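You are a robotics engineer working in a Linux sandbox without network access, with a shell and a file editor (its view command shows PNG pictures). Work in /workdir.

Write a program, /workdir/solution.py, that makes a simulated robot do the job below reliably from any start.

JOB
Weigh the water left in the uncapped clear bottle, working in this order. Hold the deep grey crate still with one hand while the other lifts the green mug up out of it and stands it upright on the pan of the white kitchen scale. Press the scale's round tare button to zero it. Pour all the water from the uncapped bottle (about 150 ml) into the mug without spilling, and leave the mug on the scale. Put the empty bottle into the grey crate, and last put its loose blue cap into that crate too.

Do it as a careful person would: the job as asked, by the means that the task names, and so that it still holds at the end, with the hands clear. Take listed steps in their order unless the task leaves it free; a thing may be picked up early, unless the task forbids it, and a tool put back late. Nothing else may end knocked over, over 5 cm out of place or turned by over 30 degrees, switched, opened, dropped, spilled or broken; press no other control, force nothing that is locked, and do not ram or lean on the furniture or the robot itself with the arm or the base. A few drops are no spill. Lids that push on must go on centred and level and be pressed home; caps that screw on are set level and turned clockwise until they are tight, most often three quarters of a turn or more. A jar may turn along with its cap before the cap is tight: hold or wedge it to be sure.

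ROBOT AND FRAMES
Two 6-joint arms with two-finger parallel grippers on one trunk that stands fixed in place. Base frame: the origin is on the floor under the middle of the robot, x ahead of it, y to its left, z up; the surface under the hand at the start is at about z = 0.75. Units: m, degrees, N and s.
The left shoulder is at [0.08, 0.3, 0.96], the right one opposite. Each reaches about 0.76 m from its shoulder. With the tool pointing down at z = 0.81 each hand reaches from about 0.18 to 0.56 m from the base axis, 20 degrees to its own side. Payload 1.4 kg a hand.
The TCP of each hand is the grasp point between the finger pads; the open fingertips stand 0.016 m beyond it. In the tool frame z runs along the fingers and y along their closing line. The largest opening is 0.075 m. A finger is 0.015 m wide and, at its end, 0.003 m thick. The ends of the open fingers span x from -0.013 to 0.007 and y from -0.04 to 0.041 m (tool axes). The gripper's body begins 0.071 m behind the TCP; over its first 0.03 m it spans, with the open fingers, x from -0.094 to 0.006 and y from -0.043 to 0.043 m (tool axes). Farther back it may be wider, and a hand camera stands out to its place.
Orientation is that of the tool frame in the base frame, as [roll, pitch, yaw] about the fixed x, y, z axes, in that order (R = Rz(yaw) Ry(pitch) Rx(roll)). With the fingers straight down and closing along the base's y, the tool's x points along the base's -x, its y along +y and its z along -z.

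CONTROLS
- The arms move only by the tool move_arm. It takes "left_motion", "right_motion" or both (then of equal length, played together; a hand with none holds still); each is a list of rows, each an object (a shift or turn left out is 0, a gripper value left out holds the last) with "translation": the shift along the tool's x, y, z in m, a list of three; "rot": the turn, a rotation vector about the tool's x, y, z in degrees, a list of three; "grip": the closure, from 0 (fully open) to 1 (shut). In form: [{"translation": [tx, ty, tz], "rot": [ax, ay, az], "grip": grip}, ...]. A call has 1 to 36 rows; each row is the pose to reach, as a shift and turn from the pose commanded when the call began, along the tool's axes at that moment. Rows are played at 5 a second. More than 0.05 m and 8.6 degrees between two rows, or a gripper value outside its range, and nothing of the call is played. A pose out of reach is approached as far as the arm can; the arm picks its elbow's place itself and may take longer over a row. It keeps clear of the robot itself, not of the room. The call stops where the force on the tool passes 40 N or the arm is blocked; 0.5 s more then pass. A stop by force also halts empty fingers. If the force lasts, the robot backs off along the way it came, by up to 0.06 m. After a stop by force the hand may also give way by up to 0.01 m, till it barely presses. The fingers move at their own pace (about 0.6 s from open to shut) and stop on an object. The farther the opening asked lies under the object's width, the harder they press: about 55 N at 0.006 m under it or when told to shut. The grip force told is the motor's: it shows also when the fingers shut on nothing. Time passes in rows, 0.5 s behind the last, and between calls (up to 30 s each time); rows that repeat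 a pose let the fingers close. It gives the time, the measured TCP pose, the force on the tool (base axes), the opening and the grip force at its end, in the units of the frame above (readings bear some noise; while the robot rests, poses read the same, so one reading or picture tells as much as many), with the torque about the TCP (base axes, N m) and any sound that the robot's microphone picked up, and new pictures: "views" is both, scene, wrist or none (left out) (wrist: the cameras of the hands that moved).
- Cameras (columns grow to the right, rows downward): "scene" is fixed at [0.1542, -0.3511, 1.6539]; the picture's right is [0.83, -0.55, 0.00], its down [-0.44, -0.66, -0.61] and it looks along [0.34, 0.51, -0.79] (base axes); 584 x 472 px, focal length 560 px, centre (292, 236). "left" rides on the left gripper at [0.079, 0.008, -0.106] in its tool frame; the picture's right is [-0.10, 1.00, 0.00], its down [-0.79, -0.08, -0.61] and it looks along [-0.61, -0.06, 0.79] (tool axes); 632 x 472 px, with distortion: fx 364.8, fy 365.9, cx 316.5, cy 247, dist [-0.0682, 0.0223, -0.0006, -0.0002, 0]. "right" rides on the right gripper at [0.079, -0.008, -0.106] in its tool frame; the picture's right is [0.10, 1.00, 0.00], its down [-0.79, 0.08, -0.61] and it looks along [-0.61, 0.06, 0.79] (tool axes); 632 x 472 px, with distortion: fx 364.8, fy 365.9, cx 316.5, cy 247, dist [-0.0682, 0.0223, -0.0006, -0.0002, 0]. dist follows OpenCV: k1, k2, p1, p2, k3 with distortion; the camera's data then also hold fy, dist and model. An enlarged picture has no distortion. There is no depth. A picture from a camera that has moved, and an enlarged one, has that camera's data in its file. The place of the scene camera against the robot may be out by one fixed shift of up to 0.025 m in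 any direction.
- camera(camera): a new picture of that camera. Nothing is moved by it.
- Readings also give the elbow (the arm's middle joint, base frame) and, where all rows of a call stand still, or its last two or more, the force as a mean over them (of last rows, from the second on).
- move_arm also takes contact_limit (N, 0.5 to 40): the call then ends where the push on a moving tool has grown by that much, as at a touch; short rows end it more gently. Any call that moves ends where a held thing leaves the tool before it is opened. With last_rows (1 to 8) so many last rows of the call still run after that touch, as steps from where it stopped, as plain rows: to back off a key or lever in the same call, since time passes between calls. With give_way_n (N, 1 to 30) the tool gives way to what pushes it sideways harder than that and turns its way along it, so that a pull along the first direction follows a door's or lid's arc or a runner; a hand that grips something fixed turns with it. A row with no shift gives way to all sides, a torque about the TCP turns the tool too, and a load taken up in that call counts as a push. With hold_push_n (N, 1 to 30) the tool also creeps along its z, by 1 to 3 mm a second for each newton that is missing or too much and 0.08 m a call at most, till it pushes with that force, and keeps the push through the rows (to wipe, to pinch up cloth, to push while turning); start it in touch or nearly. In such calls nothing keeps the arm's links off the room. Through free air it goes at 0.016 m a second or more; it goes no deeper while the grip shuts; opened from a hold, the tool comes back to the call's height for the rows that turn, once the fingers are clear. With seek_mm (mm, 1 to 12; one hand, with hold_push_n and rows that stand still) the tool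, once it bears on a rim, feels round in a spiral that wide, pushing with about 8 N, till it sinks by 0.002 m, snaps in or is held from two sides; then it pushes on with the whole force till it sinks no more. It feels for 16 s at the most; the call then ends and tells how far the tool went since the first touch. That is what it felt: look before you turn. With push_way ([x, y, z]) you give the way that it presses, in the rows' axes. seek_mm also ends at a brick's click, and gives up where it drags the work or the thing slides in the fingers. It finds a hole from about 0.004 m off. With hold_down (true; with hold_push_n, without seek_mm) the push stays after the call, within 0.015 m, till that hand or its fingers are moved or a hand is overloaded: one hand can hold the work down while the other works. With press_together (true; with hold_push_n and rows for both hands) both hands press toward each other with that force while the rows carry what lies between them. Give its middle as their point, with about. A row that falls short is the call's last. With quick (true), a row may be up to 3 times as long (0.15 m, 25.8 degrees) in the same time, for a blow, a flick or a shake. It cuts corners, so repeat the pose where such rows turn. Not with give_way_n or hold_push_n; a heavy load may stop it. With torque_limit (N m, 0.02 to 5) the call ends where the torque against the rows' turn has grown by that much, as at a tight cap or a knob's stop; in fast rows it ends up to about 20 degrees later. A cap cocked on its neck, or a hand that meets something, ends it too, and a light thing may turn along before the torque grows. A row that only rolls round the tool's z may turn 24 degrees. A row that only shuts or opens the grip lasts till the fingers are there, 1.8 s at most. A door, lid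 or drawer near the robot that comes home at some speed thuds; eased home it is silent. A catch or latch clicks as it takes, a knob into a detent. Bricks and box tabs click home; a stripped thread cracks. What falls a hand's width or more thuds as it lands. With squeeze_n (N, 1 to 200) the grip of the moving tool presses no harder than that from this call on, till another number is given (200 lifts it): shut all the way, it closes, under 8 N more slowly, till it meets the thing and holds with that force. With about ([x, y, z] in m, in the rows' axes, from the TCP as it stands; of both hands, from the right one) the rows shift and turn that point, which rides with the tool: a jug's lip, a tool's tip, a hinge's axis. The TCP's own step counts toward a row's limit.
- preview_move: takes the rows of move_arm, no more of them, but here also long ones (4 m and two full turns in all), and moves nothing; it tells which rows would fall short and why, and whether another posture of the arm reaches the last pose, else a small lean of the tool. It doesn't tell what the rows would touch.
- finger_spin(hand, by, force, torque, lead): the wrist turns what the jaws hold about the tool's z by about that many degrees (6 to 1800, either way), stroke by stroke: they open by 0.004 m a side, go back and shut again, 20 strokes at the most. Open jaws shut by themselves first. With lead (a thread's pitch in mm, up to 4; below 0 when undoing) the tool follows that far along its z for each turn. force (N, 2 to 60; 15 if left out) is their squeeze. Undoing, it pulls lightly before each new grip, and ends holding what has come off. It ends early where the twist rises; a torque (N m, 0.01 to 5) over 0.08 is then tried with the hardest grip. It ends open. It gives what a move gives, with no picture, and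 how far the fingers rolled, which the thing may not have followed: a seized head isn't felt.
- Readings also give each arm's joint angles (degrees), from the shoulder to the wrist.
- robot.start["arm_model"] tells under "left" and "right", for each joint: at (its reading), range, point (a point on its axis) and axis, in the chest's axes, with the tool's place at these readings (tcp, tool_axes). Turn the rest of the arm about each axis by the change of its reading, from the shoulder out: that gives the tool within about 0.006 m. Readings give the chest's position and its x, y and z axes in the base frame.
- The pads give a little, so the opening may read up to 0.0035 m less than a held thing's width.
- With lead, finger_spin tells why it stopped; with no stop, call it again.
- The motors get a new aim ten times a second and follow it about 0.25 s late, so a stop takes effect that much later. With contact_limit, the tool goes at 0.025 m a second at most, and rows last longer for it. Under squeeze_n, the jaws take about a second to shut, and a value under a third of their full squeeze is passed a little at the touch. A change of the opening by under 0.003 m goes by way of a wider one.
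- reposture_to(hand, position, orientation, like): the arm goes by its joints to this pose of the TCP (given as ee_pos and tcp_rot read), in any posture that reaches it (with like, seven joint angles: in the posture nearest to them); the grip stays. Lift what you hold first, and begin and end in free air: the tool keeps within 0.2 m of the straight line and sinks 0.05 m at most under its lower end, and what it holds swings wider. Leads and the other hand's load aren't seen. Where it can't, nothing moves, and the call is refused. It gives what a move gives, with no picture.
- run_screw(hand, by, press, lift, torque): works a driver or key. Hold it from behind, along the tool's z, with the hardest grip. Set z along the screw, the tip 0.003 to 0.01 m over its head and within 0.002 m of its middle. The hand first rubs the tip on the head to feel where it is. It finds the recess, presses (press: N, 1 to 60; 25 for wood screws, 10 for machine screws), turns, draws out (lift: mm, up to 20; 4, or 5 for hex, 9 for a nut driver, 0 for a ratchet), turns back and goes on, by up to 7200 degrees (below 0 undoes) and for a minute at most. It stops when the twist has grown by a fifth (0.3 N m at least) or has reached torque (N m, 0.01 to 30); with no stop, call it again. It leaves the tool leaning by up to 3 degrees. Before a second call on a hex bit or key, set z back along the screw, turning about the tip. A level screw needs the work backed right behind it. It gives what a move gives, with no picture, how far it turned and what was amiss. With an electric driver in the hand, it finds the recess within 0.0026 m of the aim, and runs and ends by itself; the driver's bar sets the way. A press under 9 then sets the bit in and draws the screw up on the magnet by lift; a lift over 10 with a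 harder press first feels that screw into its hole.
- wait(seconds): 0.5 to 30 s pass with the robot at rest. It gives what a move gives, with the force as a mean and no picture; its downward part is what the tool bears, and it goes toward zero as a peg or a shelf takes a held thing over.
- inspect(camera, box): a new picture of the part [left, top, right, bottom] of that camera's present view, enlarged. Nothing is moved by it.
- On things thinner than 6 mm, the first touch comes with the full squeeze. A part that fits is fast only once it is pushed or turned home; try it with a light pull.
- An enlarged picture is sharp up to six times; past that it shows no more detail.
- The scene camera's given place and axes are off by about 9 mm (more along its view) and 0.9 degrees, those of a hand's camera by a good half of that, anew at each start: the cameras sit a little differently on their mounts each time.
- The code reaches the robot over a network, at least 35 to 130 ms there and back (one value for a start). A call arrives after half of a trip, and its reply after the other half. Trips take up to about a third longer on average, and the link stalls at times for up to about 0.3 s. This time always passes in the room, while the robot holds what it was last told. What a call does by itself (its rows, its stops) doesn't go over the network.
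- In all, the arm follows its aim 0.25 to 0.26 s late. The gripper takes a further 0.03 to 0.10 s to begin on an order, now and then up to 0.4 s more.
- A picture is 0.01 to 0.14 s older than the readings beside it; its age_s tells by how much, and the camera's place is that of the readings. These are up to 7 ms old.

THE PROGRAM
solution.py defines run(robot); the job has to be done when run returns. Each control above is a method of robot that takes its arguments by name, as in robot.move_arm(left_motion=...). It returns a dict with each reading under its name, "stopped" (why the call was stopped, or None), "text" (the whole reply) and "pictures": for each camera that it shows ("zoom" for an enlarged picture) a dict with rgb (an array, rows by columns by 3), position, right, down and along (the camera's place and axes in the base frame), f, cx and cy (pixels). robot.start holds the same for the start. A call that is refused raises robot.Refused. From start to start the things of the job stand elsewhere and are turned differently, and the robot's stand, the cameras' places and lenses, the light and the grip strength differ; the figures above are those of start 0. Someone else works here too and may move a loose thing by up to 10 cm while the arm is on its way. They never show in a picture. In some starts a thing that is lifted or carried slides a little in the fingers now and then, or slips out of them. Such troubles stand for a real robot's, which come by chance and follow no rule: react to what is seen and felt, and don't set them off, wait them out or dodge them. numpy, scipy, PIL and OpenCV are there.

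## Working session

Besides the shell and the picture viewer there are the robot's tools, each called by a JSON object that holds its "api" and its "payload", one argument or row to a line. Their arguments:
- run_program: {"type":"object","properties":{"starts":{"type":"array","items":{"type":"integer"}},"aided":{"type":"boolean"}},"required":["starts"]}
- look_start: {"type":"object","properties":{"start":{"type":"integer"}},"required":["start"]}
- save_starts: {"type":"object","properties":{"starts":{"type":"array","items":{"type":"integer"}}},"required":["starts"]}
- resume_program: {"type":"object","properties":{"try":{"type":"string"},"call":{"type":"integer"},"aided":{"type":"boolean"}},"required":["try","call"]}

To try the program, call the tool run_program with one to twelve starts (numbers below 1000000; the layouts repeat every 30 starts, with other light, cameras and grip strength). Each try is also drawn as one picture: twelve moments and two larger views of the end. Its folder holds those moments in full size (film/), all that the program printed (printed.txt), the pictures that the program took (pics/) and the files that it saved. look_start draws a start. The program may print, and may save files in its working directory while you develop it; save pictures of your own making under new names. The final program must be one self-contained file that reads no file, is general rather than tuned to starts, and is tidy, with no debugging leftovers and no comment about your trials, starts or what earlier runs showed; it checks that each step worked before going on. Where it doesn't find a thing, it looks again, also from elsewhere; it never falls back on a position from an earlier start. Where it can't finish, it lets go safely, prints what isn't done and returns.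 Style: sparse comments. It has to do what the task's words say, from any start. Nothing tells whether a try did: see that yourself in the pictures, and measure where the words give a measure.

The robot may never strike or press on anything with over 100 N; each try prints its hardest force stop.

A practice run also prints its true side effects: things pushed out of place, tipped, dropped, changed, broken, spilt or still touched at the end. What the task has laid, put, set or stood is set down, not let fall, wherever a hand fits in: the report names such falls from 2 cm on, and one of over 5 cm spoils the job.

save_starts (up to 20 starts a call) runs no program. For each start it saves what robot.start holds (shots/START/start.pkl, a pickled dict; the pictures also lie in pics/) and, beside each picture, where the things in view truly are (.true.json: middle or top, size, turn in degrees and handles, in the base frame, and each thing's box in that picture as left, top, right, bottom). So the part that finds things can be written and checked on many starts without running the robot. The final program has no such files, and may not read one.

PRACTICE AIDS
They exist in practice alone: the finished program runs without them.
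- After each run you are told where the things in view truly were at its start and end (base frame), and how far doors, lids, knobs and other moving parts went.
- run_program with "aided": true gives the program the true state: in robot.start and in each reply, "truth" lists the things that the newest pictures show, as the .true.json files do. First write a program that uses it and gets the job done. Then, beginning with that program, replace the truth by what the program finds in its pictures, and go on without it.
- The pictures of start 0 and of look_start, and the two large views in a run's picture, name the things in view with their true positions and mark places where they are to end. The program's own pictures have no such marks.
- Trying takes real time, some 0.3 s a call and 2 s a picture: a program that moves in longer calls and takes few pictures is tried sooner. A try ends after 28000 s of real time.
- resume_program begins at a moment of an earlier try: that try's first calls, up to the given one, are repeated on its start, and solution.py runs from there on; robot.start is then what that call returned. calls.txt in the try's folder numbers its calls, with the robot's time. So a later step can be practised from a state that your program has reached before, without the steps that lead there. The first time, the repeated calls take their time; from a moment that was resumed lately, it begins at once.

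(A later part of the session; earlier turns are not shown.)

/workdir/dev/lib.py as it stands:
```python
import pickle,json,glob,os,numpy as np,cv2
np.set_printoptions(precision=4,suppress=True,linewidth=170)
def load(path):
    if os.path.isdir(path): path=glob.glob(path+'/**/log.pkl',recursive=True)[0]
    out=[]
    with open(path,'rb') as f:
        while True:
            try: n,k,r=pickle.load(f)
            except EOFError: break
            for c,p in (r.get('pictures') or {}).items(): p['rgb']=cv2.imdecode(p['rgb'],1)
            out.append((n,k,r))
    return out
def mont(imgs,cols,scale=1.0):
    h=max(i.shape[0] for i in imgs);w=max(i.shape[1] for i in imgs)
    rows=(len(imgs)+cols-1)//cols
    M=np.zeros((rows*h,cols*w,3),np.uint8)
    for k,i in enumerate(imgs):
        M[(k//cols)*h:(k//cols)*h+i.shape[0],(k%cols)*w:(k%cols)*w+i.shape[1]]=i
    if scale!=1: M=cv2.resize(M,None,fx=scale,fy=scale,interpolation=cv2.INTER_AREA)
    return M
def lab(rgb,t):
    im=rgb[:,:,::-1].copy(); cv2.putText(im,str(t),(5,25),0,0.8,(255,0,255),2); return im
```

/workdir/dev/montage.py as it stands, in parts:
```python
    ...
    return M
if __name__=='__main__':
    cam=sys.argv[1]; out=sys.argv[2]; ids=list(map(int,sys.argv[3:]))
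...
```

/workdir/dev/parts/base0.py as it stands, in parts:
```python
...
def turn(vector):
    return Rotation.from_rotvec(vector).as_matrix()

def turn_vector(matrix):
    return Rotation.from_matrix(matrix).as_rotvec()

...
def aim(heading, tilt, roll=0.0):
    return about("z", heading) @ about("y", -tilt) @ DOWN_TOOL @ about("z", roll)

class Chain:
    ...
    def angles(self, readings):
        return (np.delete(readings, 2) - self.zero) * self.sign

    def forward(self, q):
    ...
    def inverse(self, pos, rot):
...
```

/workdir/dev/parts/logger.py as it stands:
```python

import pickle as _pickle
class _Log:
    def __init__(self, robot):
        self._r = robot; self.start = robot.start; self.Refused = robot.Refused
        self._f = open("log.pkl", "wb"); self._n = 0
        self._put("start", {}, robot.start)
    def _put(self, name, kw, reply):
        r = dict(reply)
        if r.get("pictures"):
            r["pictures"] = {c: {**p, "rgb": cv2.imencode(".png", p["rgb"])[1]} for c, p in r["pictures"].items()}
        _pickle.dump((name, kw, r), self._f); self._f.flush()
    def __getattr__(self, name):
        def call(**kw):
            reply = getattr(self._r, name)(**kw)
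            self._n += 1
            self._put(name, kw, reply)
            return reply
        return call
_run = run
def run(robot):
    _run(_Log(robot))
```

View /workdir/dev/a.png

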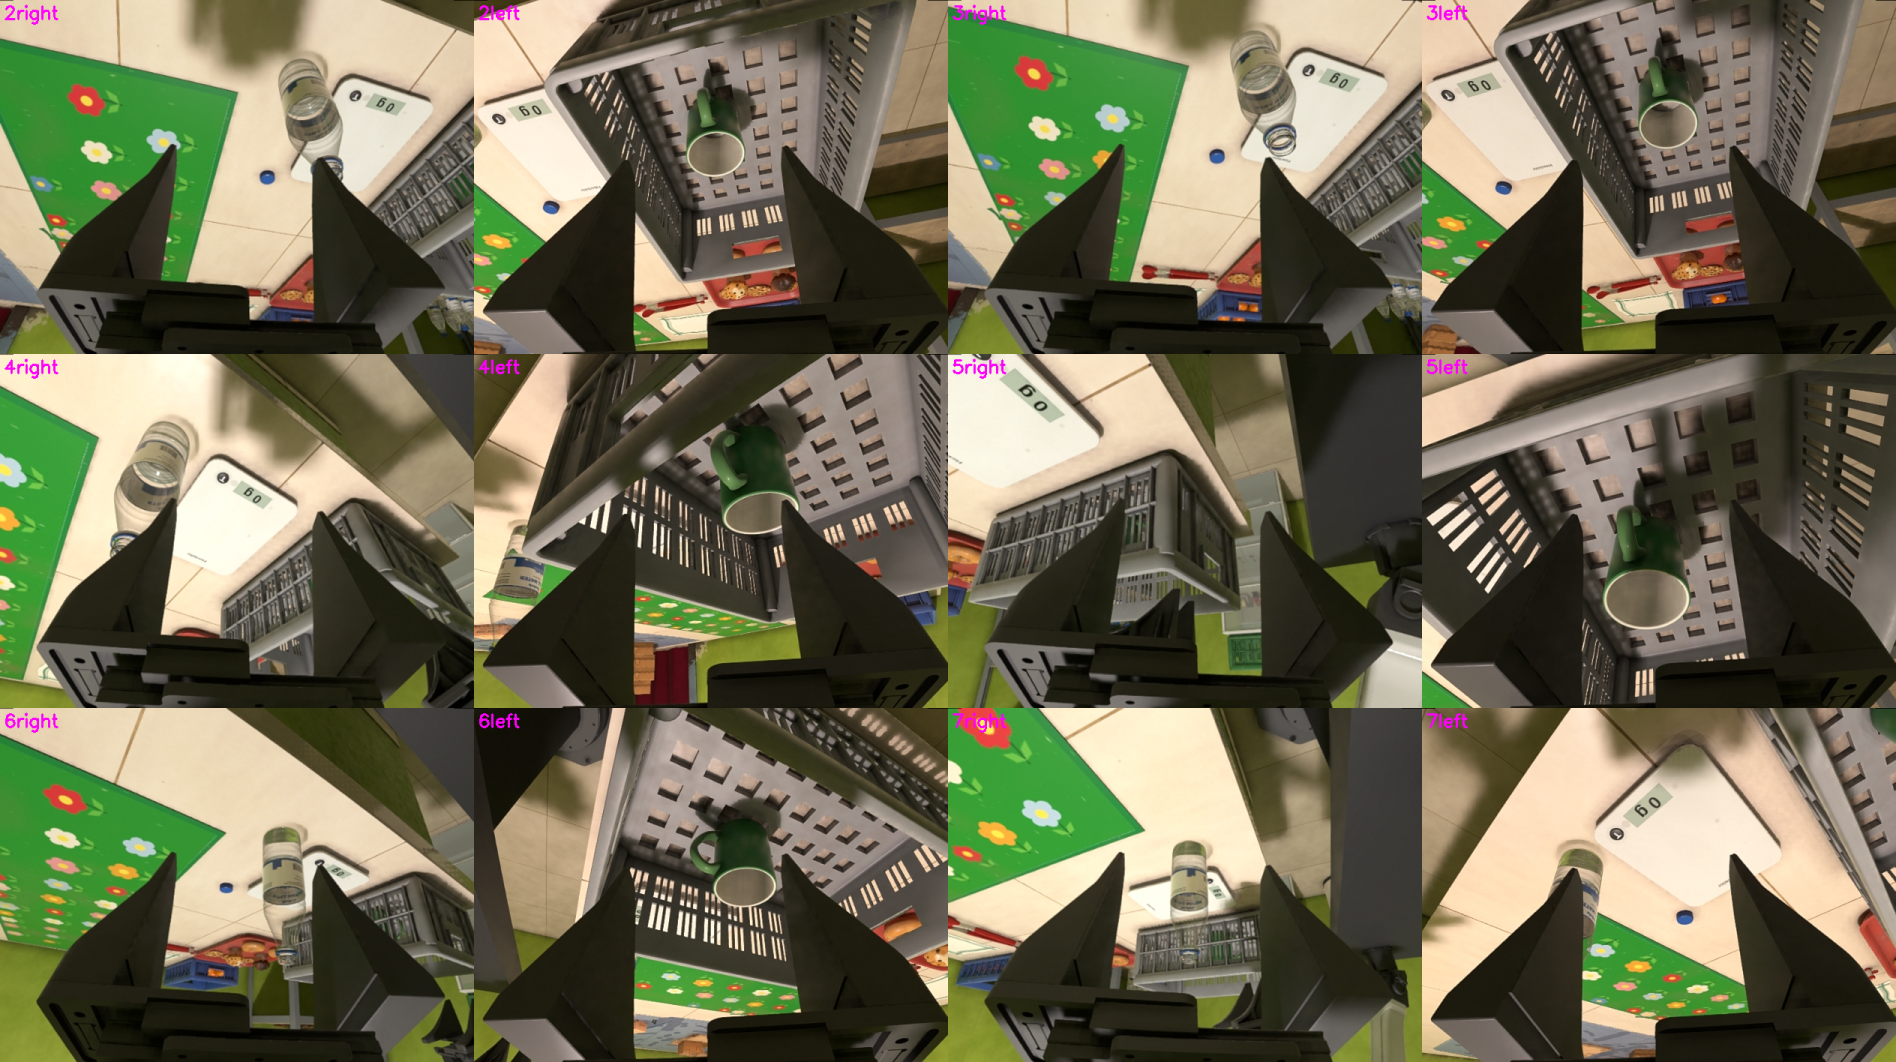

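```bash
cd /workdir; cat >> dev/lib.py <<'E'
def proj(p,X):
    X=np.atleast_2d(X)-p['position']
    x,y,z=X@p['right'],X@p['down'],X@p['along']
    z=np.where(z>0.01,z,np.nan);x=x/z;y=y/z
    if 'dist' in p:
        k1,k2,p1,p2,k3=p['dist'];r2=x*x+y*y;r2=np.where(r2<2,r2,np.nan);g=1+k1*r2+k2*r2*r2
        x,y=x*g+2*p1*x*y+p2*(r2+2*x*x),y*g+p1*(r2+2*y*y)+2*p2*x*y
    return np.c_[x*p['f']+p['cx'],y*p.get('fy',p['f'])+p['cy']]
def poly(im,uv,col,s=1):
    for a,b in zip(uv[:-1],uv[1:]):
        if np.isfinite(a).all() and np.isfinite(b).all() and abs(a).max()<3000 and abs(b).max()<3000: cv2.line(im,tuple(np.int32(((a+.5)*s-.5)*16)),tuple(np.int32(((b+.5)*s-.5)*16)),col,1,cv2.LINE_AA,4)
def rect(c,sx,sy,yaw,z):
    t=np.linspace(0,1,15)[:,None];P=np.array([[1,1],[-1,1],[-1,-1],[1,-1],[1,1]])*[sx/2,sy/2]
    Q=np.vstack([a+(b-a)*t for a,b in zip(P[:-1],P[1:])]);a=np.radians(yaw)
    Q=Q@np.array([[np.cos(a),np.sin(a)],[-np.sin(a),np.cos(a)]])+c[:2]
    return np.c_[Q,np.full(len(Q),z)]
def circ(c,r,z):
    t=np.linspace(0,2*np.pi,40);return np.c_[c[0]+r*np.cos(t),c[1]+r*np.sin(t),np.full(40,z)]
def truth(r): return {t['name']:t for t in r['truth']}
def overlay(im,p,T,col=(255,0,255),s=1):
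    cr=T['spare crate'];sc=T['kitchen scale'];m=T['mug'];b=T['water bottle'];l=T['lid']
    c=cr.get('centre',cr.get('top'))
    for X in (rect(c,.4,.3,cr['yaw'],.92),rect(sc['centre'],.17,.22,sc['yaw'],.768),circ(m['centre'],.039,.857),circ(b['centre'],.032,.75),circ(b['centre'],.013,.963),circ(l['centre'],.016,.763),circ(np.array(sc['centre'])+[-.086,-.055,0],.009,.769)):
        poly(im,proj(p,X),col,s)
E
python3 - <<'E'
from dev.lib import *
ims=[]
for run in ('runs/002_start0','runs/002_start3'):
    L=load(run); T=truth(L[0][2])
    print(type(L[0][2]['truth']), L[0][2]['truth'][1])
    for i,c in ((3,'left'),(3,'right'),(7,'left')):
        p=L[i][2]['pictures'][c]; im=lab(p['rgb'],f'{i}{c}'); overlay(im,p,T); ims.append(im)
cv2.imwrite('dev/a.png',mont(ims,3))
E
```

```text
<class 'list'> {'name': 'mug', 'centre': [0.462, 0.25, 0.809], 'size': [0.116, 0.078, 0.095], 'yaw': 180.0, 'tilt': 0, 'foot_top_z': [0.762, 0.857], 'handles': [[0.408, 0.25, 0.817]]}
<class 'list'> {'name': 'mug', 'centre': [0.462, 0.2, 0.809], 'size': [0.116, 0.078, 0.095], 'yaw': 180.0, 'tilt': 0, 'foot_top_z': [0.762, 0.857], 'handles': [[0.408, 0.2, 0.817]]}
```

View /workdir/dev/a.png

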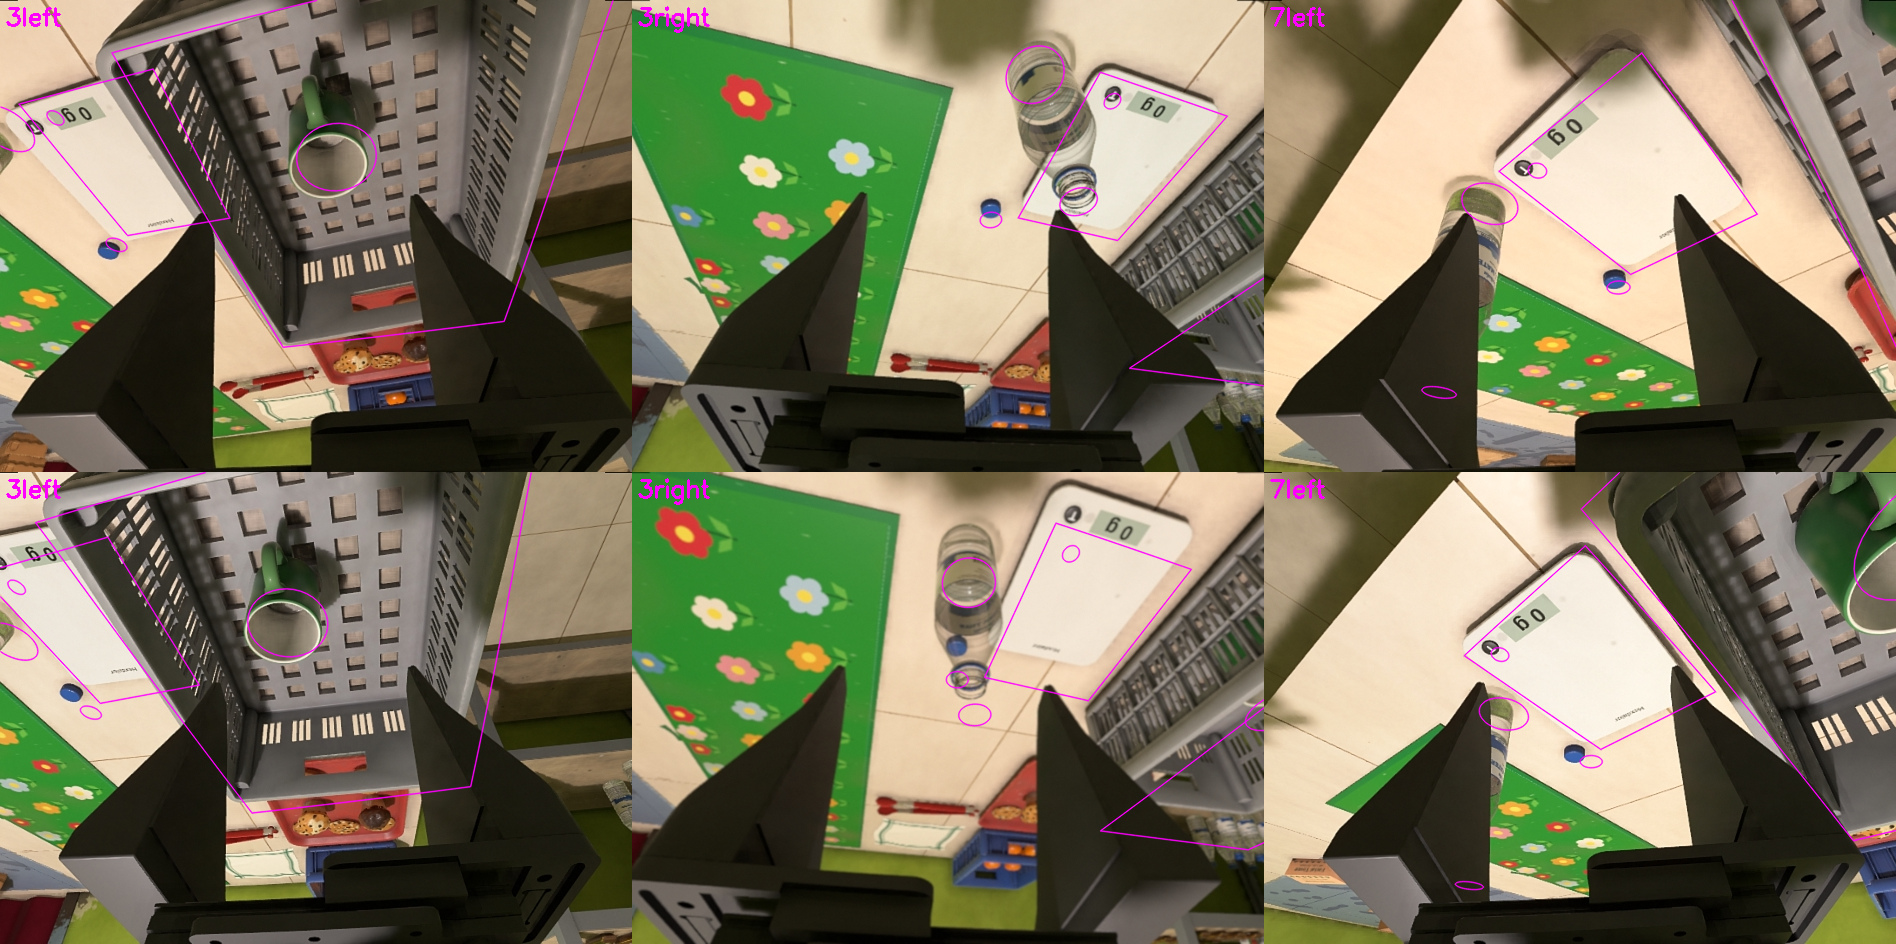

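```bash
cd /workdir; cat > dev/parts/exp2.py <<'E'

class Rig:
    def __init__(self, robot):
        self.r = robot; self.last = robot.start
        self.chain = {h: Chain(robot.start["arm_model"][h], np.array(robot.start["chest position"])) for h in ("left", "right")}
        self.cmd = {h: self.pose(h) for h in ("left", "right")}
    def pose(self, h):
        return np.array(self.last[h + "_ee_pos"]), Rotation.from_euler("xyz", self.last[h + "_tcp_rot"], degrees=True).as_matrix()
    def go(self, views="wrist", grip=None, line=False, **targets):
        paths = {}
        n = 3
        for h, (p, R) in targets.items():
            p0, R0 = self.cmd[h]
            n = max(n, np.linalg.norm(p - p0) / 0.022, np.degrees(np.linalg.norm(turn_vector(R0.T @ R))) / 4.5)
        n = min(34, int(math.ceil(n)))
        kw = {}
        for h, (p, R) in targets.items():
            p0, R0 = self.cmd[h]
            c = self.chain[h]
            q0, q1 = c.inverse(p0, R0)[0], c.inverse(p, R)[0]
            rows = []
            for i in list(range(1, n + 1)) + [n, n]:
                s = 0.5 - 0.5 * math.cos(math.pi * i / n)
                if line:
                    pi, Ri = p0 + (p - p0) * s, R0 @ turn(turn_vector(R0.T @ R) * s)
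                else:
                    pi, Ri, _ = c.forward(q0 + (q1 - q0) * s)
                rows.append({"translation": list(R0.T @ (pi - p0)), "rot": list(np.degrees(turn_vector(R0.T @ Ri)))})
                if grip is not None: rows[-1]["grip"] = grip
            kw[h + "_motion"] = rows
            self.cmd[h] = (np.array(p), R)
        self.last = self.r.move_arm(views=views, **kw)
        for h in targets:
            p, R = self.pose(h)
            c = self.chain[h]
            print(h[0], self.last["t"], np.round((p - self.cmd[h][0]) * 1000, 1), np.round(c.angles(self.last[h + "_joint angles"]) - c.inverse(*self.cmd[h])[0], 1), self.last["stopped"], [v for k, v in self.last.items() if "reach" in k and h in k])

def run(robot):
    g = Rig(robot)
    L, R = g.cmd["left"], g.cmd["right"]
    A = np.array
    g.go(left=(L[0] + [0, 0, 0.10], L[1]), right=(R[0] + [0, 0, 0.10], R[1]), views="none", line=True)
    g.go(left=(L[0] + [0, 0, 0.16], aim(0, 12)), right=(R[0] + [0, 0, 0.16], aim(0, 12)), views="both", line=True)
    rng = np.random.default_rng(1)
    def sample(h, prev):
        c = g.chain[h]; sg = 1 if h == "left" else -1
        while True:
            p = A([rng.uniform(0.25, 0.62), sg * rng.uniform(0.13, 0.45), rng.uniform(1.02, 1.2)])
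            R = aim(-sg * rng.uniform(-30, 70), rng.uniform(-5, 50), rng.uniform(-100, 100) * rng.uniform(0, 1))
            q, m = c.inverse(p, R)
            if m < 6: continue
            view = R @ [-0.3, 0, 0.95]; cam = p + R @ [0.079, 0, -0.106]
            if view[2] > -0.3: continue
            hit = cam + view * (0.77 - cam[2]) / view[2]
            if not (0.4 < hit[0] < 0.9 and -0.4 < hit[1] < 0.3): continue
            q0 = c.inverse(*prev)[0]
            if np.abs(q - q0).max() > 60: continue
            ok = True
            for s in np.linspace(0, 1, 10):
                pi, Ri, j = c.forward(q0 + (q - q0) * s)
                pts = A([pi, pi + Ri @ [0.1, 0, -0.106], j[3]])
                if pts[:, 2].min() < 1.01 or (sg * pts[:, 1]).min() < 0.1: ok = False
            if ok: return p, R
    for i in range(30):
        g.go(left=sample("left", g.cmd["left"]), right=sample("right", g.cmd["right"]), views="both" if i % 10 == 0 else "wrist")
E
cat dev/parts/base0.py dev/parts/exp2.py dev/parts/logger.py > solution.py
```

```text
(no output)
```

{"api": "run_program", "payload": {
  "starts": [0,3,4],
  "aided": true
}}

```text
start 0: the program ran to its end; ended at 100 s after 32 calls; force stops 0; side effects: none; picture: runs/003_start0/film.png
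truly, at the start (base frame, m): spare crate middle [0.51, 0.28, 0.835], turned 0.0 degrees; mug middle [0.462, 0.25, 0.809], turned 180.0 degrees; kitchen scale pan top [0.498, -0.01, 0.768], turned -90.0 degrees; kitchen scale tare button middle [0.394, -0.065, 0.769], slid to -0.0 (shut 0.0, open 0.002); water bottle middle [0.4, -0.154, 0.856], turned 150.0 degrees; lid middle [0.61, -0.13, 0.756], turned -90.0 degrees; kitchen scale middle [0.48, -0.01, 0.759], turned -90.0 degrees
truly, at the end (base frame, m): spare crate middle [0.51, 0.28, 0.835], turned 0.0 degrees; mug middle [0.462, 0.25, 0.809], turned 180.0 degrees; kitchen scale pan top [0.498, -0.01, 0.768], turned -90.0 degrees; kitchen scale tare button middle [0.394, -0.065, 0.769], slid to -0.0 (shut 0.0, open 0.002); water bottle middle [0.4, -0.154, 0.856], turned 150.0 degrees; lid middle [0.61, -0.13, 0.756], turned -90.0 degrees; kitchen scale middle [0.48, -0.01, 0.759], turned -90.0 degrees
truly, parts that move: kitchen scale tare button slides from 0 (shut) to 2 (open) mm: -0 at the start, -0 to -0 on the way, -0 at the end
7] None []
r 37.4 [2.  1.  1.3] [ 0.   0.1 -0.2 -0.3  0.5 -0.7] None []
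l 41.0 [-1.3  1.7  1.9] [ 0.3 -0.3  0.1  0.2 -0.4  0.2] None []
r 41.0 [-3.6  2.9  2.1] [ 0.2 -0.8  0.6  0.3  0.3  0.6] None []
l 43.8 [ 0.2 -0.4 -0.5] [-0.2  0.3 -0.2  0.3  0.2 -0.1] None []
r 43.8 [ 1.9 -2.3 -1.7] [-0.3  0.6 -0.4  0.4 -0.2 -0.2] None []
l 46.6 [-0.4  3.1  1.1] [ 0.2 -0.5  0.5 -0.4  0.5 -0.4] None []
r 46.6 [0.5 0.  0.8] [-0.2  0.4 -0.7  0.6  0.4  0.1] None []
l 49.7 [-3.5 -1.6  2.8] [-0.3 -0.6  0.2  0.6  0.   0.5] None []
r 49.7 [2.4 0.1 1.3] [-0.3  0.1 -0.3 -0.3  0.3 -0.2] None []
l 53.5 [ 3.5 -2.1 -0.7] [ 0.4  0.6 -0.3 -0.4 -0.7  0.5] None []
r 53.5 [-3.5  0.9  0.1] [ 0.5 -0.8  1.  -0.2 -0.8  0.2] None []
l 57.5 [-0.9 -1.1  3.1] [-0.1 -0.  -0.8  0.5  0.2 -0. ] None []
r 57.5 [ 2.3  2.1 -0.9] [ 0.2  0.3 -0.  -0.5 -0.   0.7] None []
l 60.9 [ 0.5  0.5 -1.7] [ 0.3  0.3 -0.1  0.2 -0.3 -0.3] None []
r 60.9 [ 0.9 -1.1  3.3] [-0.4 -0.1 -0.6  0.5  0.4 -0.1] None []
l 63.2 [-0.3 -1.8  6. ] [-0.4 -0.5 -0.5  0.4  0.4  0.1] None []
r 63.2 [-0.5  1.2 -1.1] [ 0.6  0.3 -0.1  0.3 -0.7  0.4] None []
l 67.0 [ 1.1  0.5 -1. ] [ 0.2  0.3 -0.  -0.1 -0.2 -0.4] None []
r 67.0 [-1.7  2.3  2.7] [ 0.3 -1.1  1.1 -0.6  0.3 -0.4] None []
l 69.6 [-0.1  0.6  0.9] [ 0.3 -0.3  0.3 -0.2 -0.4  0.3] None []
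r 69.6 [-1.1 -0.7  2.7] [-0.1 -0.8  0.8 -0.4  0.  -0.1] None []
l 73.0 [ 0.9 -0.2 -0.6] [-0.3  0.6 -0.7  0.5  0.4  0.3] None []
r 73.0 [ 0.7  1.1 -5.6] [ 0.2  1.2 -1.1  1.1 -0.5  0.3] None []
l 76.7 [-0.9 -1.4  0.5] [-0.3 -0.5  0.4 -0.3  0.2  0.3] None []
r 76.7 [ 0.7  1.2 -0. ] [ 0.1 -0.1  0.1 -0.3  0.2  0. ] None []
l 79.5 [ 2.5 -0.2 -0.8] [-0.3  0.7 -0.8  0.2  0.3 -0.5] None []
r 79.5 [-0.7  0.9 -0. ] [ 0.3 -0.6  0.6 -0.5 -0.5  0.3] None []
l 82.3 [ 0.7  0.1 -0.6] [-0.2  0.3 -0.1 -0.2  0.2 -0.8] None []
r 82.3 [-1.2 -0.5 -6.7] [-0.1  0.3  0.7  0.3  0.2 -0.3] None []
l 85.1 [-1.7 -0.  -0.9] [ 0.2 -0.5  0.8 -0.3 -0.3  0. ] None []
r 85.1 [ 1.6 -0.9  0.6] [ 0.3  0.1 -0.1 -0.4 -0.5  0.5] None []
l 88.3 [-1.2  1.4  2.2] [ 0.1 -0.1 -0.4  0.5  0.4 -0.6] None []
r 88.3 [-4.2 -0.1 -1.6] [-0.2 -0.5  0.8  0.3  0.3 -0.4] None []
l 93.0 [ 1.6 -0.3  0.2] [ 0.2  0.3 -0.2 -0.2 -0.2 -0.4] None []
r 93.0 [ 2.9 -0.3  1.3] [-0.2  0.5 -0.4 -0.2 -0.2  0.3] None []
l 97.0 [ 0.5 -0.6  0.2] [-0.1  0.  -0.2 -0.   0.1  0.2] None []
r 97.0 [-0.9 -1.2  2.2] [-0.2 -0.8  0.7 -0.4  0.3 -0.3] None []
l 100.0 [ 1.2 -0.1  0.9] [-0.   0.7 -1.1  0.8  0.1  0.1] None []
r 100.0 [ 1.4  0.5 -1.7] [ 0.1  0.9 -1.   0.8 -0.3 -0.1] None []

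start 3: the program ran to its end; ended at 102 s after 32 calls; force stops 0; side effects: none; picture: runs/003_start3/film.png
truly, at the start (base frame, m): spare crate middle [0.51, 0.23, 0.835], turned 0.0 degrees; mug middle [0.462, 0.2, 0.809], turned 180.0 degrees; kitchen scale pan top [0.498, -0.06, 0.768], turned -90.0 degrees; kitchen scale tare button middle [0.394, -0.115, 0.769], slid to -0.0 (shut 0.0, open 0.002); water bottle middle [0.468, -0.207, 0.856], turned 140.0 degrees; spare crate top [0.51, 0.23, 0.762], turned 0.0 degrees; lid middle [0.61, -0.18, 0.756], turned -90.0 degrees; kitchen scale middle [0.48, -0.06, 0.759], turned -90.0 degrees
truly, at the end (base frame, m): spare crate middle [0.51, 0.23, 0.835], turned 0.0 degrees; mug middle [0.462, 0.2, 0.809], turned 180.0 degrees; kitchen scale pan top [0.498, -0.06, 0.768], turned -90.0 degrees; kitchen scale tare button middle [0.394, -0.115, 0.769], slid to -0.0 (shut 0.0, open 0.002); water bottle middle [0.468, -0.207, 0.856], turned 140.0 degrees; spare crate top [0.51, 0.23, 0.762], turned 0.0 degrees; lid middle [0.61, -0.18, 0.756], turned -90.0 degrees; kitchen scale middle [0.48, -0.06, 0.759], turned -90.0 degrees
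truly, parts that move: kitchen scale tare button slides from 0 (shut) to 2 (open) mm: -0 at the start, -0 to -0 on the way, -0 at the end
-0.5] None []
r 38.0 [ 2.6 -0.4  0.4] [-0.3  0.2 -0.1 -0.4  0.5 -0.5] None []
l 41.7 [-0.   1.6  0.8] [ 0.4 -0.3  0.2 -0.2 -0.5  0.6] None []
r 41.7 [-2.9  1.7  2.5] [-0.  -0.5  0.2  0.4  0.4  0.4] None []
l 44.6 [-1.2  0.1  0.1] [-0.1  0.2 -0.2  0.5  0.3 -0.2] None []
r 44.6 [-0.2 -4.1 -2. ] [-0.5  0.3 -0.2  0.7 -0.1 -0.7] None []
l 47.5 [-1.9  2.5  1.6] [ 0.2 -0.8  0.6 -0.3  0.2 -0.3] None []
r 47.5 [ 0.8 -0.5 -0.2] [-0.1  0.3 -0.3  0.1  0.1  0.1] None []
l 50.6 [-3.5 -1.5  2.3] [-0.1 -0.4 -0.1  0.8 -0.3  0.2] None []
r 50.6 [2.9 1.1 1.1] [-0.2  0.2 -0.3 -0.4  0.5 -0.2] None []
l 54.5 [ 3.2 -1.6  0.4] [ 0.4  0.3 -0.3 -0.6 -0.5  0.3] None []
r 54.5 [-3.7  0.3 -0.3] [ 0.2 -0.6  0.6  0.3 -0.4  0. ] None []
l 58.6 [-2.4 -0.4  1.6] [-0.1 -0.8  0.8 -0.1  0.5 -0.1] None []
r 58.6 [ 1.4  1.1 -1.7] [ 0.1  0.2  0.2 -0.2 -0.   0.4] None []
l 62.0 [ 1.2  1.3 -1.6] [ 0.5  0.5 -0.4  0.3 -0.5 -0.3] None []
r 62.0 [-0.6 -2.3  2.9] [-0.4 -0.8  0.3 -0.1  0.5 -0.4] None []
l 64.3 [-1.5 -1.3  4.6] [-0.4 -0.7 -0.2  0.2  0.6 -0.1] None []
r 64.3 [ 2.9  0.2 -0.6] [ 0.1  1.  -0.9  0.3 -0.3  0.4] None []
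l 68.2 [ 2.5  1.5 -0.5] [ 0.5  0.7 -0.6  0.2 -0.3 -0.2] None []
r 68.2 [-0.8  0.2  4.1] [-0.  -0.3 -0.4  0.3  0.2 -0.2] None []
l 70.9 [-1.7  0.9 -0.3] [ 0.2 -0.7  0.9 -0.4 -0.3  0.1] None []
r 70.9 [-0.2 -0.9  2. ] [-0.3 -0.2 -0.2  0.2  0.4 -0.1] None []
l 74.4 [-0.2 -0.3 -1.1] [-0.2  0.3 -0.2  0.3  0.3  0. ] None []
r 74.4 [-0.1  0.3 -6. ] [ 0.2  0.8 -0.5  0.8 -0.6  0.3] None []
l 78.1 [-1.9 -0.2  0.6] [-0.2 -0.5  0.3 -0.1  0.5  0.2] None []
r 78.1 [5.2 1.3 1.8] [-0.2  0.6 -0.7 -0.7  0.3 -0.3] None []
l 81.0 [1.1 0.9 0.5] [-0.1  0.4 -0.7  0.3  0.5 -0. ] None []
r 81.0 [-0.5 -0.9 -0.6] [-0.  -0.2  0.4 -0.4 -0.3  0.1] None []
l 83.8 [-1.3  0.4  0.2] [ 0.   0.2 -0.4  0.5  0.4 -0.5] None []
r 83.8 [-1.  -1.  -8.2] [-0.4  0.3  1.   0.   0.7 -0.3] None []
l 86.7 [ 0.4 -0.7 -1.1] [-0.2 -0.2  0.4 -0.4 -0.   0. ] None []
r 86.7 [ 3.5 -1.8  2.7] [ 0.5  0.3 -0.6 -0.8 -0.9  0.6] None []
l 90.0 [-0.8  1.8  1.9] [ 0.   0.1 -0.6  0.7  0.6 -0.3] None []
r 90.0 [-2.8 -0.6  1.3] [-0.2 -0.3 -0.1  0.8  0.1 -0.2] None []
l 94.7 [ 2.  -1.8  0.4] [ 0.   0.6 -0.5  0.1 -0.1 -0.5] None []
r 94.7 [1.7 0.2 1.5] [ 0.1  0.  -0.1 -0.4 -0.5  0.7] None []
l 98.8 [-0.2 -0.4  0. ] [-0.4 -0.4  0.4 -0.4  0.5  0. ] None []
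r 98.8 [-1.7 -1.1  1.4] [-0.3 -0.9  1.1 -0.6  0.5 -0.4] None []
l 101.8 [ 0.6 -2.  -2.8] [-0.5  0.1  0.4 -0.3  0.5 -0.3] None []
r 101.8 [ 0.1 -0.5 -3.1] [ 0.   0.5 -0.1  0.4 -0.3 -0.2] None []

start 4: the program ran to its end; ended at 99 s after 32 calls; force stops 0; side effects: none; picture: runs/003_start4/film.png
truly, at the start (base frame, m): spare crate middle [0.514, 0.278, 0.835], turned 1.0 degrees; mug middle [0.465, 0.248, 0.809], turned -180.0 degrees; kitchen scale pan top [0.498, -0.01, 0.768], turned -90.0 degrees; kitchen scale tare button middle [0.394, -0.065, 0.769], slid to -0.0 (shut 0.0, open 0.002); water bottle middle [0.484, -0.164, 0.856], turned -172.0 degrees; spare crate top [0.514, 0.278, 0.762], turned 1.0 degrees; lid middle [0.61, -0.13, 0.756], turned -90.0 degrees; kitchen scale middle [0.48, -0.01, 0.759], turned -90.0 degrees
truly, at the end (base frame, m): spare crate middle [0.514, 0.278, 0.835], turned 1.0 degrees; mug middle [0.465, 0.248, 0.809], turned -180.0 degrees; kitchen scale pan top [0.498, -0.01, 0.768], turned -90.0 degrees; kitchen scale tare button middle [0.394, -0.065, 0.769], slid to -0.0 (shut 0.0, open 0.002); water bottle middle [0.484, -0.164, 0.856], turned -172.0 degrees; spare crate top [0.514, 0.278, 0.762], turned 1.0 degrees; lid middle [0.61, -0.13, 0.756], turned -90.0 degrees; kitchen scale middle [0.48, -0.01, 0.759], turned -90.0 degrees
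truly, parts that move: kitchen scale tare button slides from 0 (shut) to 2 (open) mm: -0 at the start, -0 to -0 on the way, -0 at the end
9 -0.5] None []
r 37.0 [3.9 0.7 0.4] [ 0.1  0.5 -0.3 -0.5  0.2 -0.4] None []
l 40.6 [-1.4  0.5  1.8] [ 0.1 -0.5  0.2  0.  -0.2  0.1] None []
r 40.6 [-1.5  1.7  3.6] [ 0.2 -0.6  0.1 -0.   0.2  0.2] None []
l 43.5 [-0.1 -0.6  0.1] [-0.3  0.4 -0.4  0.4  0.3 -0.3] None []
r 43.5 [ 1.2 -2.5 -2.2] [-0.3  0.6 -0.5  0.6 -0.3 -0.5] None []
l 46.2 [-0.9  2.6  0.3] [ 0.2 -0.4  0.3 -0.1  0.4  0. ] None []
r 46.2 [ 0.1  1.2 -0.6] [ 0.1  0.3 -0.2  0.2  0.1  0.3] None []
l 49.3 [-1.2 -2.2  5.3] [-0.2 -0.3 -0.4  0.3 -0.3  0.3] None []
r 49.3 [2.9 0.1 2. ] [-0.4  0.3 -0.5 -0.4  0.4 -0.5] None []
l 53.0 [ 0.9 -0.5 -0.4] [ 0.1  0.2  0.  -0.2 -0.2  0.1] None []
r 53.0 [-1.1 -0.1  2.5] [ 0.1 -0.4 -0.1  0.1 -0.4  0. ] None []
l 57.0 [ 0.7 -0.1  1.5] [-0.2 -0.8  1.2 -1.1  0.3 -0. ] None []
r 57.0 [ 2.4  0.  -1.5] [-0.1  0.5 -0.2 -0.2  0.2  0.3] None []
l 60.4 [ 0.5 -0.7 -2.2] [ 0.   0.6 -0.5  0.3 -0.2 -0.6] None []
r 60.4 [-0.5 -1.8  3.4] [-0.4 -0.5 -0.1  0.2  0.7 -0.6] None []
l 62.6 [-1.3  1.   5.6] [-0.1 -0.8 -0.1 -0.   0.5  0.2] None []
r 62.6 [ 0.4  0.1 -1.7] [ 0.   0.7 -0.4  0.3 -0.1  0.2] None []
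l 66.5 [ 0.9  0.3 -0.4] [ 0.2  0.5 -0.5  0.2 -0.2 -0.2] None []
r 66.5 [-1.3  1.4  2.7] [ 0.  -0.7  0.7 -0.4  0.4 -0.5] None []
l 69.0 [-1.1  0.1  0.7] [ 0.1 -0.5  0.4 -0.2 -0.3  0.2] None []
r 69.0 [ 0.2 -0.8  3.6] [-0.2  0.1 -0.9  0.5  0.1 -0. ] None []
l 72.5 [ 0.8  0.  -1.3] [-0.4  0.3 -0.2  0.   0.7 -0.1] None []
r 72.5 [ 0.7  0.2 -5.9] [-0.   0.9 -0.5  0.5 -0.1  0.3] None []
l 76.0 [-2.5  0.2 -0.1] [-0.2 -0.8  0.8 -0.4  0.6  0.2] None []
r 76.0 [3.  2.  0.4] [ 0.   0.5 -0.3 -0.5  0.3 -0.1] None []
l 78.9 [-0.1  1.5 -0.3] [-0.1  0.3 -0.4  0.3  0.5  0.2] None []
r 78.9 [-1.3  0.7 -0. ] [ 0.3 -0.7  0.6 -0.4 -0.7  0.2] None []
l 81.7 [-1.1 -0.1  1.2] [ 0.2  0.2 -0.5  0.7 -0.1 -0.4] None []
r 81.7 [-2.2  0.2 -2. ] [-0.1  0.2 -0.1  0.6  0.3 -0.1] None []
l 84.4 [0.  0.1 0.8] [ 0.1 -0.2  0.1 -0.2 -0.2  0.2] None []
r 84.4 [ 0.9 -0.4  0.1] [ 0.3  0.5 -0.5  0.2 -0.4  0.6] None []
l 87.6 [-1.2  1.9  3.3] [ 0.  -0.4 -0.3  0.3  0.7 -0.6] None []
r 87.6 [-4.8  0.2 -0.6] [-0.3 -0.6  0.5  0.6  0.4 -0.4] None []
l 92.2 [ 2.5 -1.7  0.3] [ 0.1  0.7 -0.6 -0.2 -0.3 -0.1] None []
r 92.2 [ 3.3 -0.8  2. ] [-0.4  0.6 -0.7 -0.2  0.1  0.2] None []
l 96.2 [-1.  -0.2 -0.6] [-0.4 -0.5  0.7 -0.5  0.6 -0.1] None []
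r 96.2 [-0.1 -1.8  1.5] [-0.3 -0.8  1.  -0.7  0.3 -0.4] None []
l 99.2 [ 0.2 -0.8 -1. ] [-0.1  0.4 -0.3  0.4 -0.2  0.2] None []
r 99.2 [ 0.6  0.2 -2.3] [ 0.1  0.7 -0.7  0.7 -0.2 -0.3] None []
```

```bash
cd /workdir; cat > dev/sfm.py <<'E'
import sys,time
from dev.lib import *
from scipy.spatial.transform import Rotation as Ro
import scipy.sparse as sp, scipy.sparse.linalg as spl
def Kd(p): return np.array([[p['f'],0,p['cx']],[0,p.get('fy',p['f']),p['cy']],[0,0,1]]),np.array(p.get('dist',np.zeros(5)))
def Rof(p):
    U,_,V=np.linalg.svd(np.c_[p['right'],p['down'],p['along']]);return U@V
def views(L):
    V=[]
    for i,(n,k,r) in enumerate(L):
        for c,p in (r.get('pictures') or {}).items():
            if c in('left','right') and i>0: V.append(dict(i=i,c=c,p=p,r=r))
    for c in('left','right'):
        st=np.array([v['p']['rgb'].max(2) for v in V if v['c']==c])
        m=(np.percentile(st,70,axis=0)<90).astype(np.uint8); m[:150]=0; m[400:]=1
        m=cv2.dilate(cv2.morphologyEx(m,cv2.MORPH_CLOSE,np.ones((41,41))),np.ones((13,13)))
        for v in V:
            if v['c']==c: v['mask']=1-m
    return V
def skew(v):
    S=np.zeros((len(v),3,3));S[:,0,1]=-v[:,2];S[:,0,2]=v[:,1];S[:,1,0]=v[:,2];S[:,1,2]=-v[:,0];S[:,2,0]=-v[:,1];S[:,2,1]=v[:,0];return S
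def ba(Rs,Cs,X,vi,pi,xy,R0,C0,fixed,sig,iters=8):
    nv,npt=len(Rs),len(X)
    for it in range(iters):
        d=X[pi]-Cs[vi];Y=np.einsum('nji,nj->ni',Rs[vi],d)
        r=(Y[:,:2]/Y[:,2:]-xy)*365
        e=np.linalg.norm(r,axis=1);w=1/np.sqrt(1+(e/sig)**2)/0.5*(Y[:,2]>0.05)
        P=np.zeros((len(vi),2,3));P[:,0,0]=P[:,1,1]=1/Y[:,2];P[:,:,2]=-Y[:,:2]/Y[:,2:]**2
        A=365*P@Rs[vi].transpose(0,2,1)*w[:,None,None]
        J=np.concatenate([A@skew(d),-A,A],2)
        cols=np.c_[vi[:,None]*6+np.arange(6),nv*6+pi[:,None]*3+np.arange(3)]
        rows=np.arange(2*len(vi)).reshape(-1,2)
        Jm=sp.csr_matrix((J.ravel(),(np.repeat(rows.ravel(),9),np.repeat(cols,2,0).ravel())),shape=(2*len(vi),nv*6+npt*3))
        pw=np.r_[np.tile([1/.1]*3+[1/.03]*3,nv),np.repeat(np.where(fixed,1e4,1.0),3)]
        pr=np.r_[np.c_[Ro.from_matrix(Rs@R0.transpose(0,2,1)).as_rotvec(),Cs-C0].ravel(),np.zeros(npt*3)]
        H=(Jm.T@Jm+sp.diags(pw**2)).tocsc();g=Jm.T@(r*w[:,None]).ravel()+pw**2*pr
        dx=-spl.spsolve(H,g);dv=dx[:nv*6].reshape(-1,6)
        Rs=Ro.from_rotvec(dv[:,:3]).as_matrix()@Rs;Cs=Cs+dv[:,3:];X=X+dx[nv*6:].reshape(-1,3)
    return Rs,Cs,X,e
def solve(run):
    L=load(run);V=views(L);T=truth(L[0][2])
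    sift=cv2.SIFT_create(1200,contrastThreshold=0.02)
    for v in V:
        k,d=sift.detectAndCompute(cv2.cvtColor(v['p']['rgb'],cv2.COLOR_RGB2GRAY),v['mask'])
        d=np.sqrt(d/d.sum(1,keepdims=True))
        v['uv']=np.array([q.pt for q in k])-0.25;v['d']=d;v['xy']=cv2.undistortPoints(v['uv'][:,None],*Kd(v['p']))[:,0]
    R0=np.array([Rof(v['p']) for v in V]);C0=np.array([v['p']['position'] for v in V])
    M=[]
    for a in range(len(V)):
        for b in range(a):
            S=V[a]['d']@V[b]['d'].T;j=S.argmax(1);s1=S.max(1);mut=S.argmax(0)[j]==np.arange(len(j))
            s2=np.partition(S,-2,1)[:,-2];ok=mut&((1-s1)<0.6*(1-s2))
            M.append((a,b,np.nonzero(ok)[0],j[ok]))
    Rs,Cs=R0.copy(),C0.copy()
    cap=np.array(T['lid']['centre'])
    for rnd,(gate,sig) in enumerate(((0.12,3),(0.02,1.5),(0.006,0.8))):
        X=[];vi=[];pi=[];xy=[]
        par={}
        def find(x):
            while par.setdefault(x,x)!=x: x=par[x]
            return x
        for a,b,i,j in M:
            if len(i)<(12 if rnd==0 else 4): continue
            ra=np.c_[V[a]['xy'][i],np.ones(len(i))]@Rs[a].T;rb=np.c_[V[b]['xy'][j],np.ones(len(i))]@Rs[b].T
            t=Cs[b]-Cs[a];n=np.cross(t,ra);n/=np.linalg.norm(n,axis=1)[:,None]
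            ok=np.abs((n*rb).sum(1))<gate
            c=np.cross(ra,rb);sa=(np.cross(t,rb)*c).sum(1)/(c*c).sum(1);Z=Cs[a]+ra*sa[:,None]
            ok&=(sa>0.1)&(sa<2.5)&(Z[:,2]>(0.55 if rnd==0 else -0.1))
            if rnd==0:
                if ok.sum()<12: continue
                E,inl=cv2.findEssentialMat(V[a]['xy'][i][ok],V[b]['xy'][j][ok],np.eye(3),cv2.RANSAC,0.999,1.0/365)
                if inl is None or inl.sum()<12: continue
                ok[np.nonzero(ok)[0][inl.ravel()==0]]=False
            for ii,jj in zip(i[ok],j[ok]): par[find((a,ii))]=find((b,jj))
        tr={}
        for x in list(par): tr.setdefault(find(x),[]).append(x)
        for t in tr.values():
            vs=[a for a,_ in t]
            if len(t)<3 or len(set(vs))<0.7*len(vs): continue
            u=np.array([V[a]['xy'][i] for a,i in t]);d=np.einsum('nij,nj->ni',Rs[vs],np.c_[u,np.ones(len(u))]);d/=np.linalg.norm(d,axis=1)[:,None]
            Q=np.eye(3)-d[:,:,None]*d[:,None];x=np.linalg.solve(Q.sum(0)+1e-9*np.eye(3),np.einsum('nij,nj->i',Q,Cs[vs]))
            if (((x-Cs[vs])*d).sum(1)<0.1).any() or np.linalg.norm(x)>4: continue
            vi+=vs;pi+=[len(X)]*len(vs);xy+=list(u);X.append(x)
        X,vi,pi,xy=map(np.array,(X,vi,pi,xy))
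        Rs,Cs,X,e=ba(Rs,Cs,X,vi,pi,xy,R0,C0,np.zeros(len(X),bool),sig,12)
        print(rnd,len(X),len(e),np.median(e),np.sort(np.bincount(vi[e<1],minlength=len(V)))[:8])
    good=np.bincount(vi[e<1],minlength=len(V))
    pickle.dump((Rs,Cs,X,good),open(run+'/sfm.pkl','wb'))
if __name__=='__main__':
    for run in sys.argv[1:]:
        t=time.time();solve(run);print(time.time()-t)
E
python3 dev/sfm.py runs/003_start0 runs/003_start3 runs/003_start4
```

```text
0 3266 22150 0.36686696632731874 [141 152 155 165 170 172 177 195]
1 3365 23724 0.4749687647490415 [126 138 139 156 159 164 168 176]
2 3399 23393 0.32982646750678934 [152 161 166 178 179 185 191 212]
137.3045299053192
0 3196 21618 0.38601007980942076 [125 141 148 154 157 162 162 189]
1 3417 23776 0.5034909516717964 [128 132 148 154 155 157 159 174]
2 3473 23784 0.35494317049740903 [152 154 155 169 170 171 179 198]
120.24727606773376
0 3216 21175 0.36875263018792337 [110 122 131 142 143 154 169 174]
1 3405 23152 0.4790688760224415 [104 116 124 133 139 155 156 159]
2 3450 22905 0.32776593200369375 [116 131 149 150 151 183 184 192]
173.91086053848267
```

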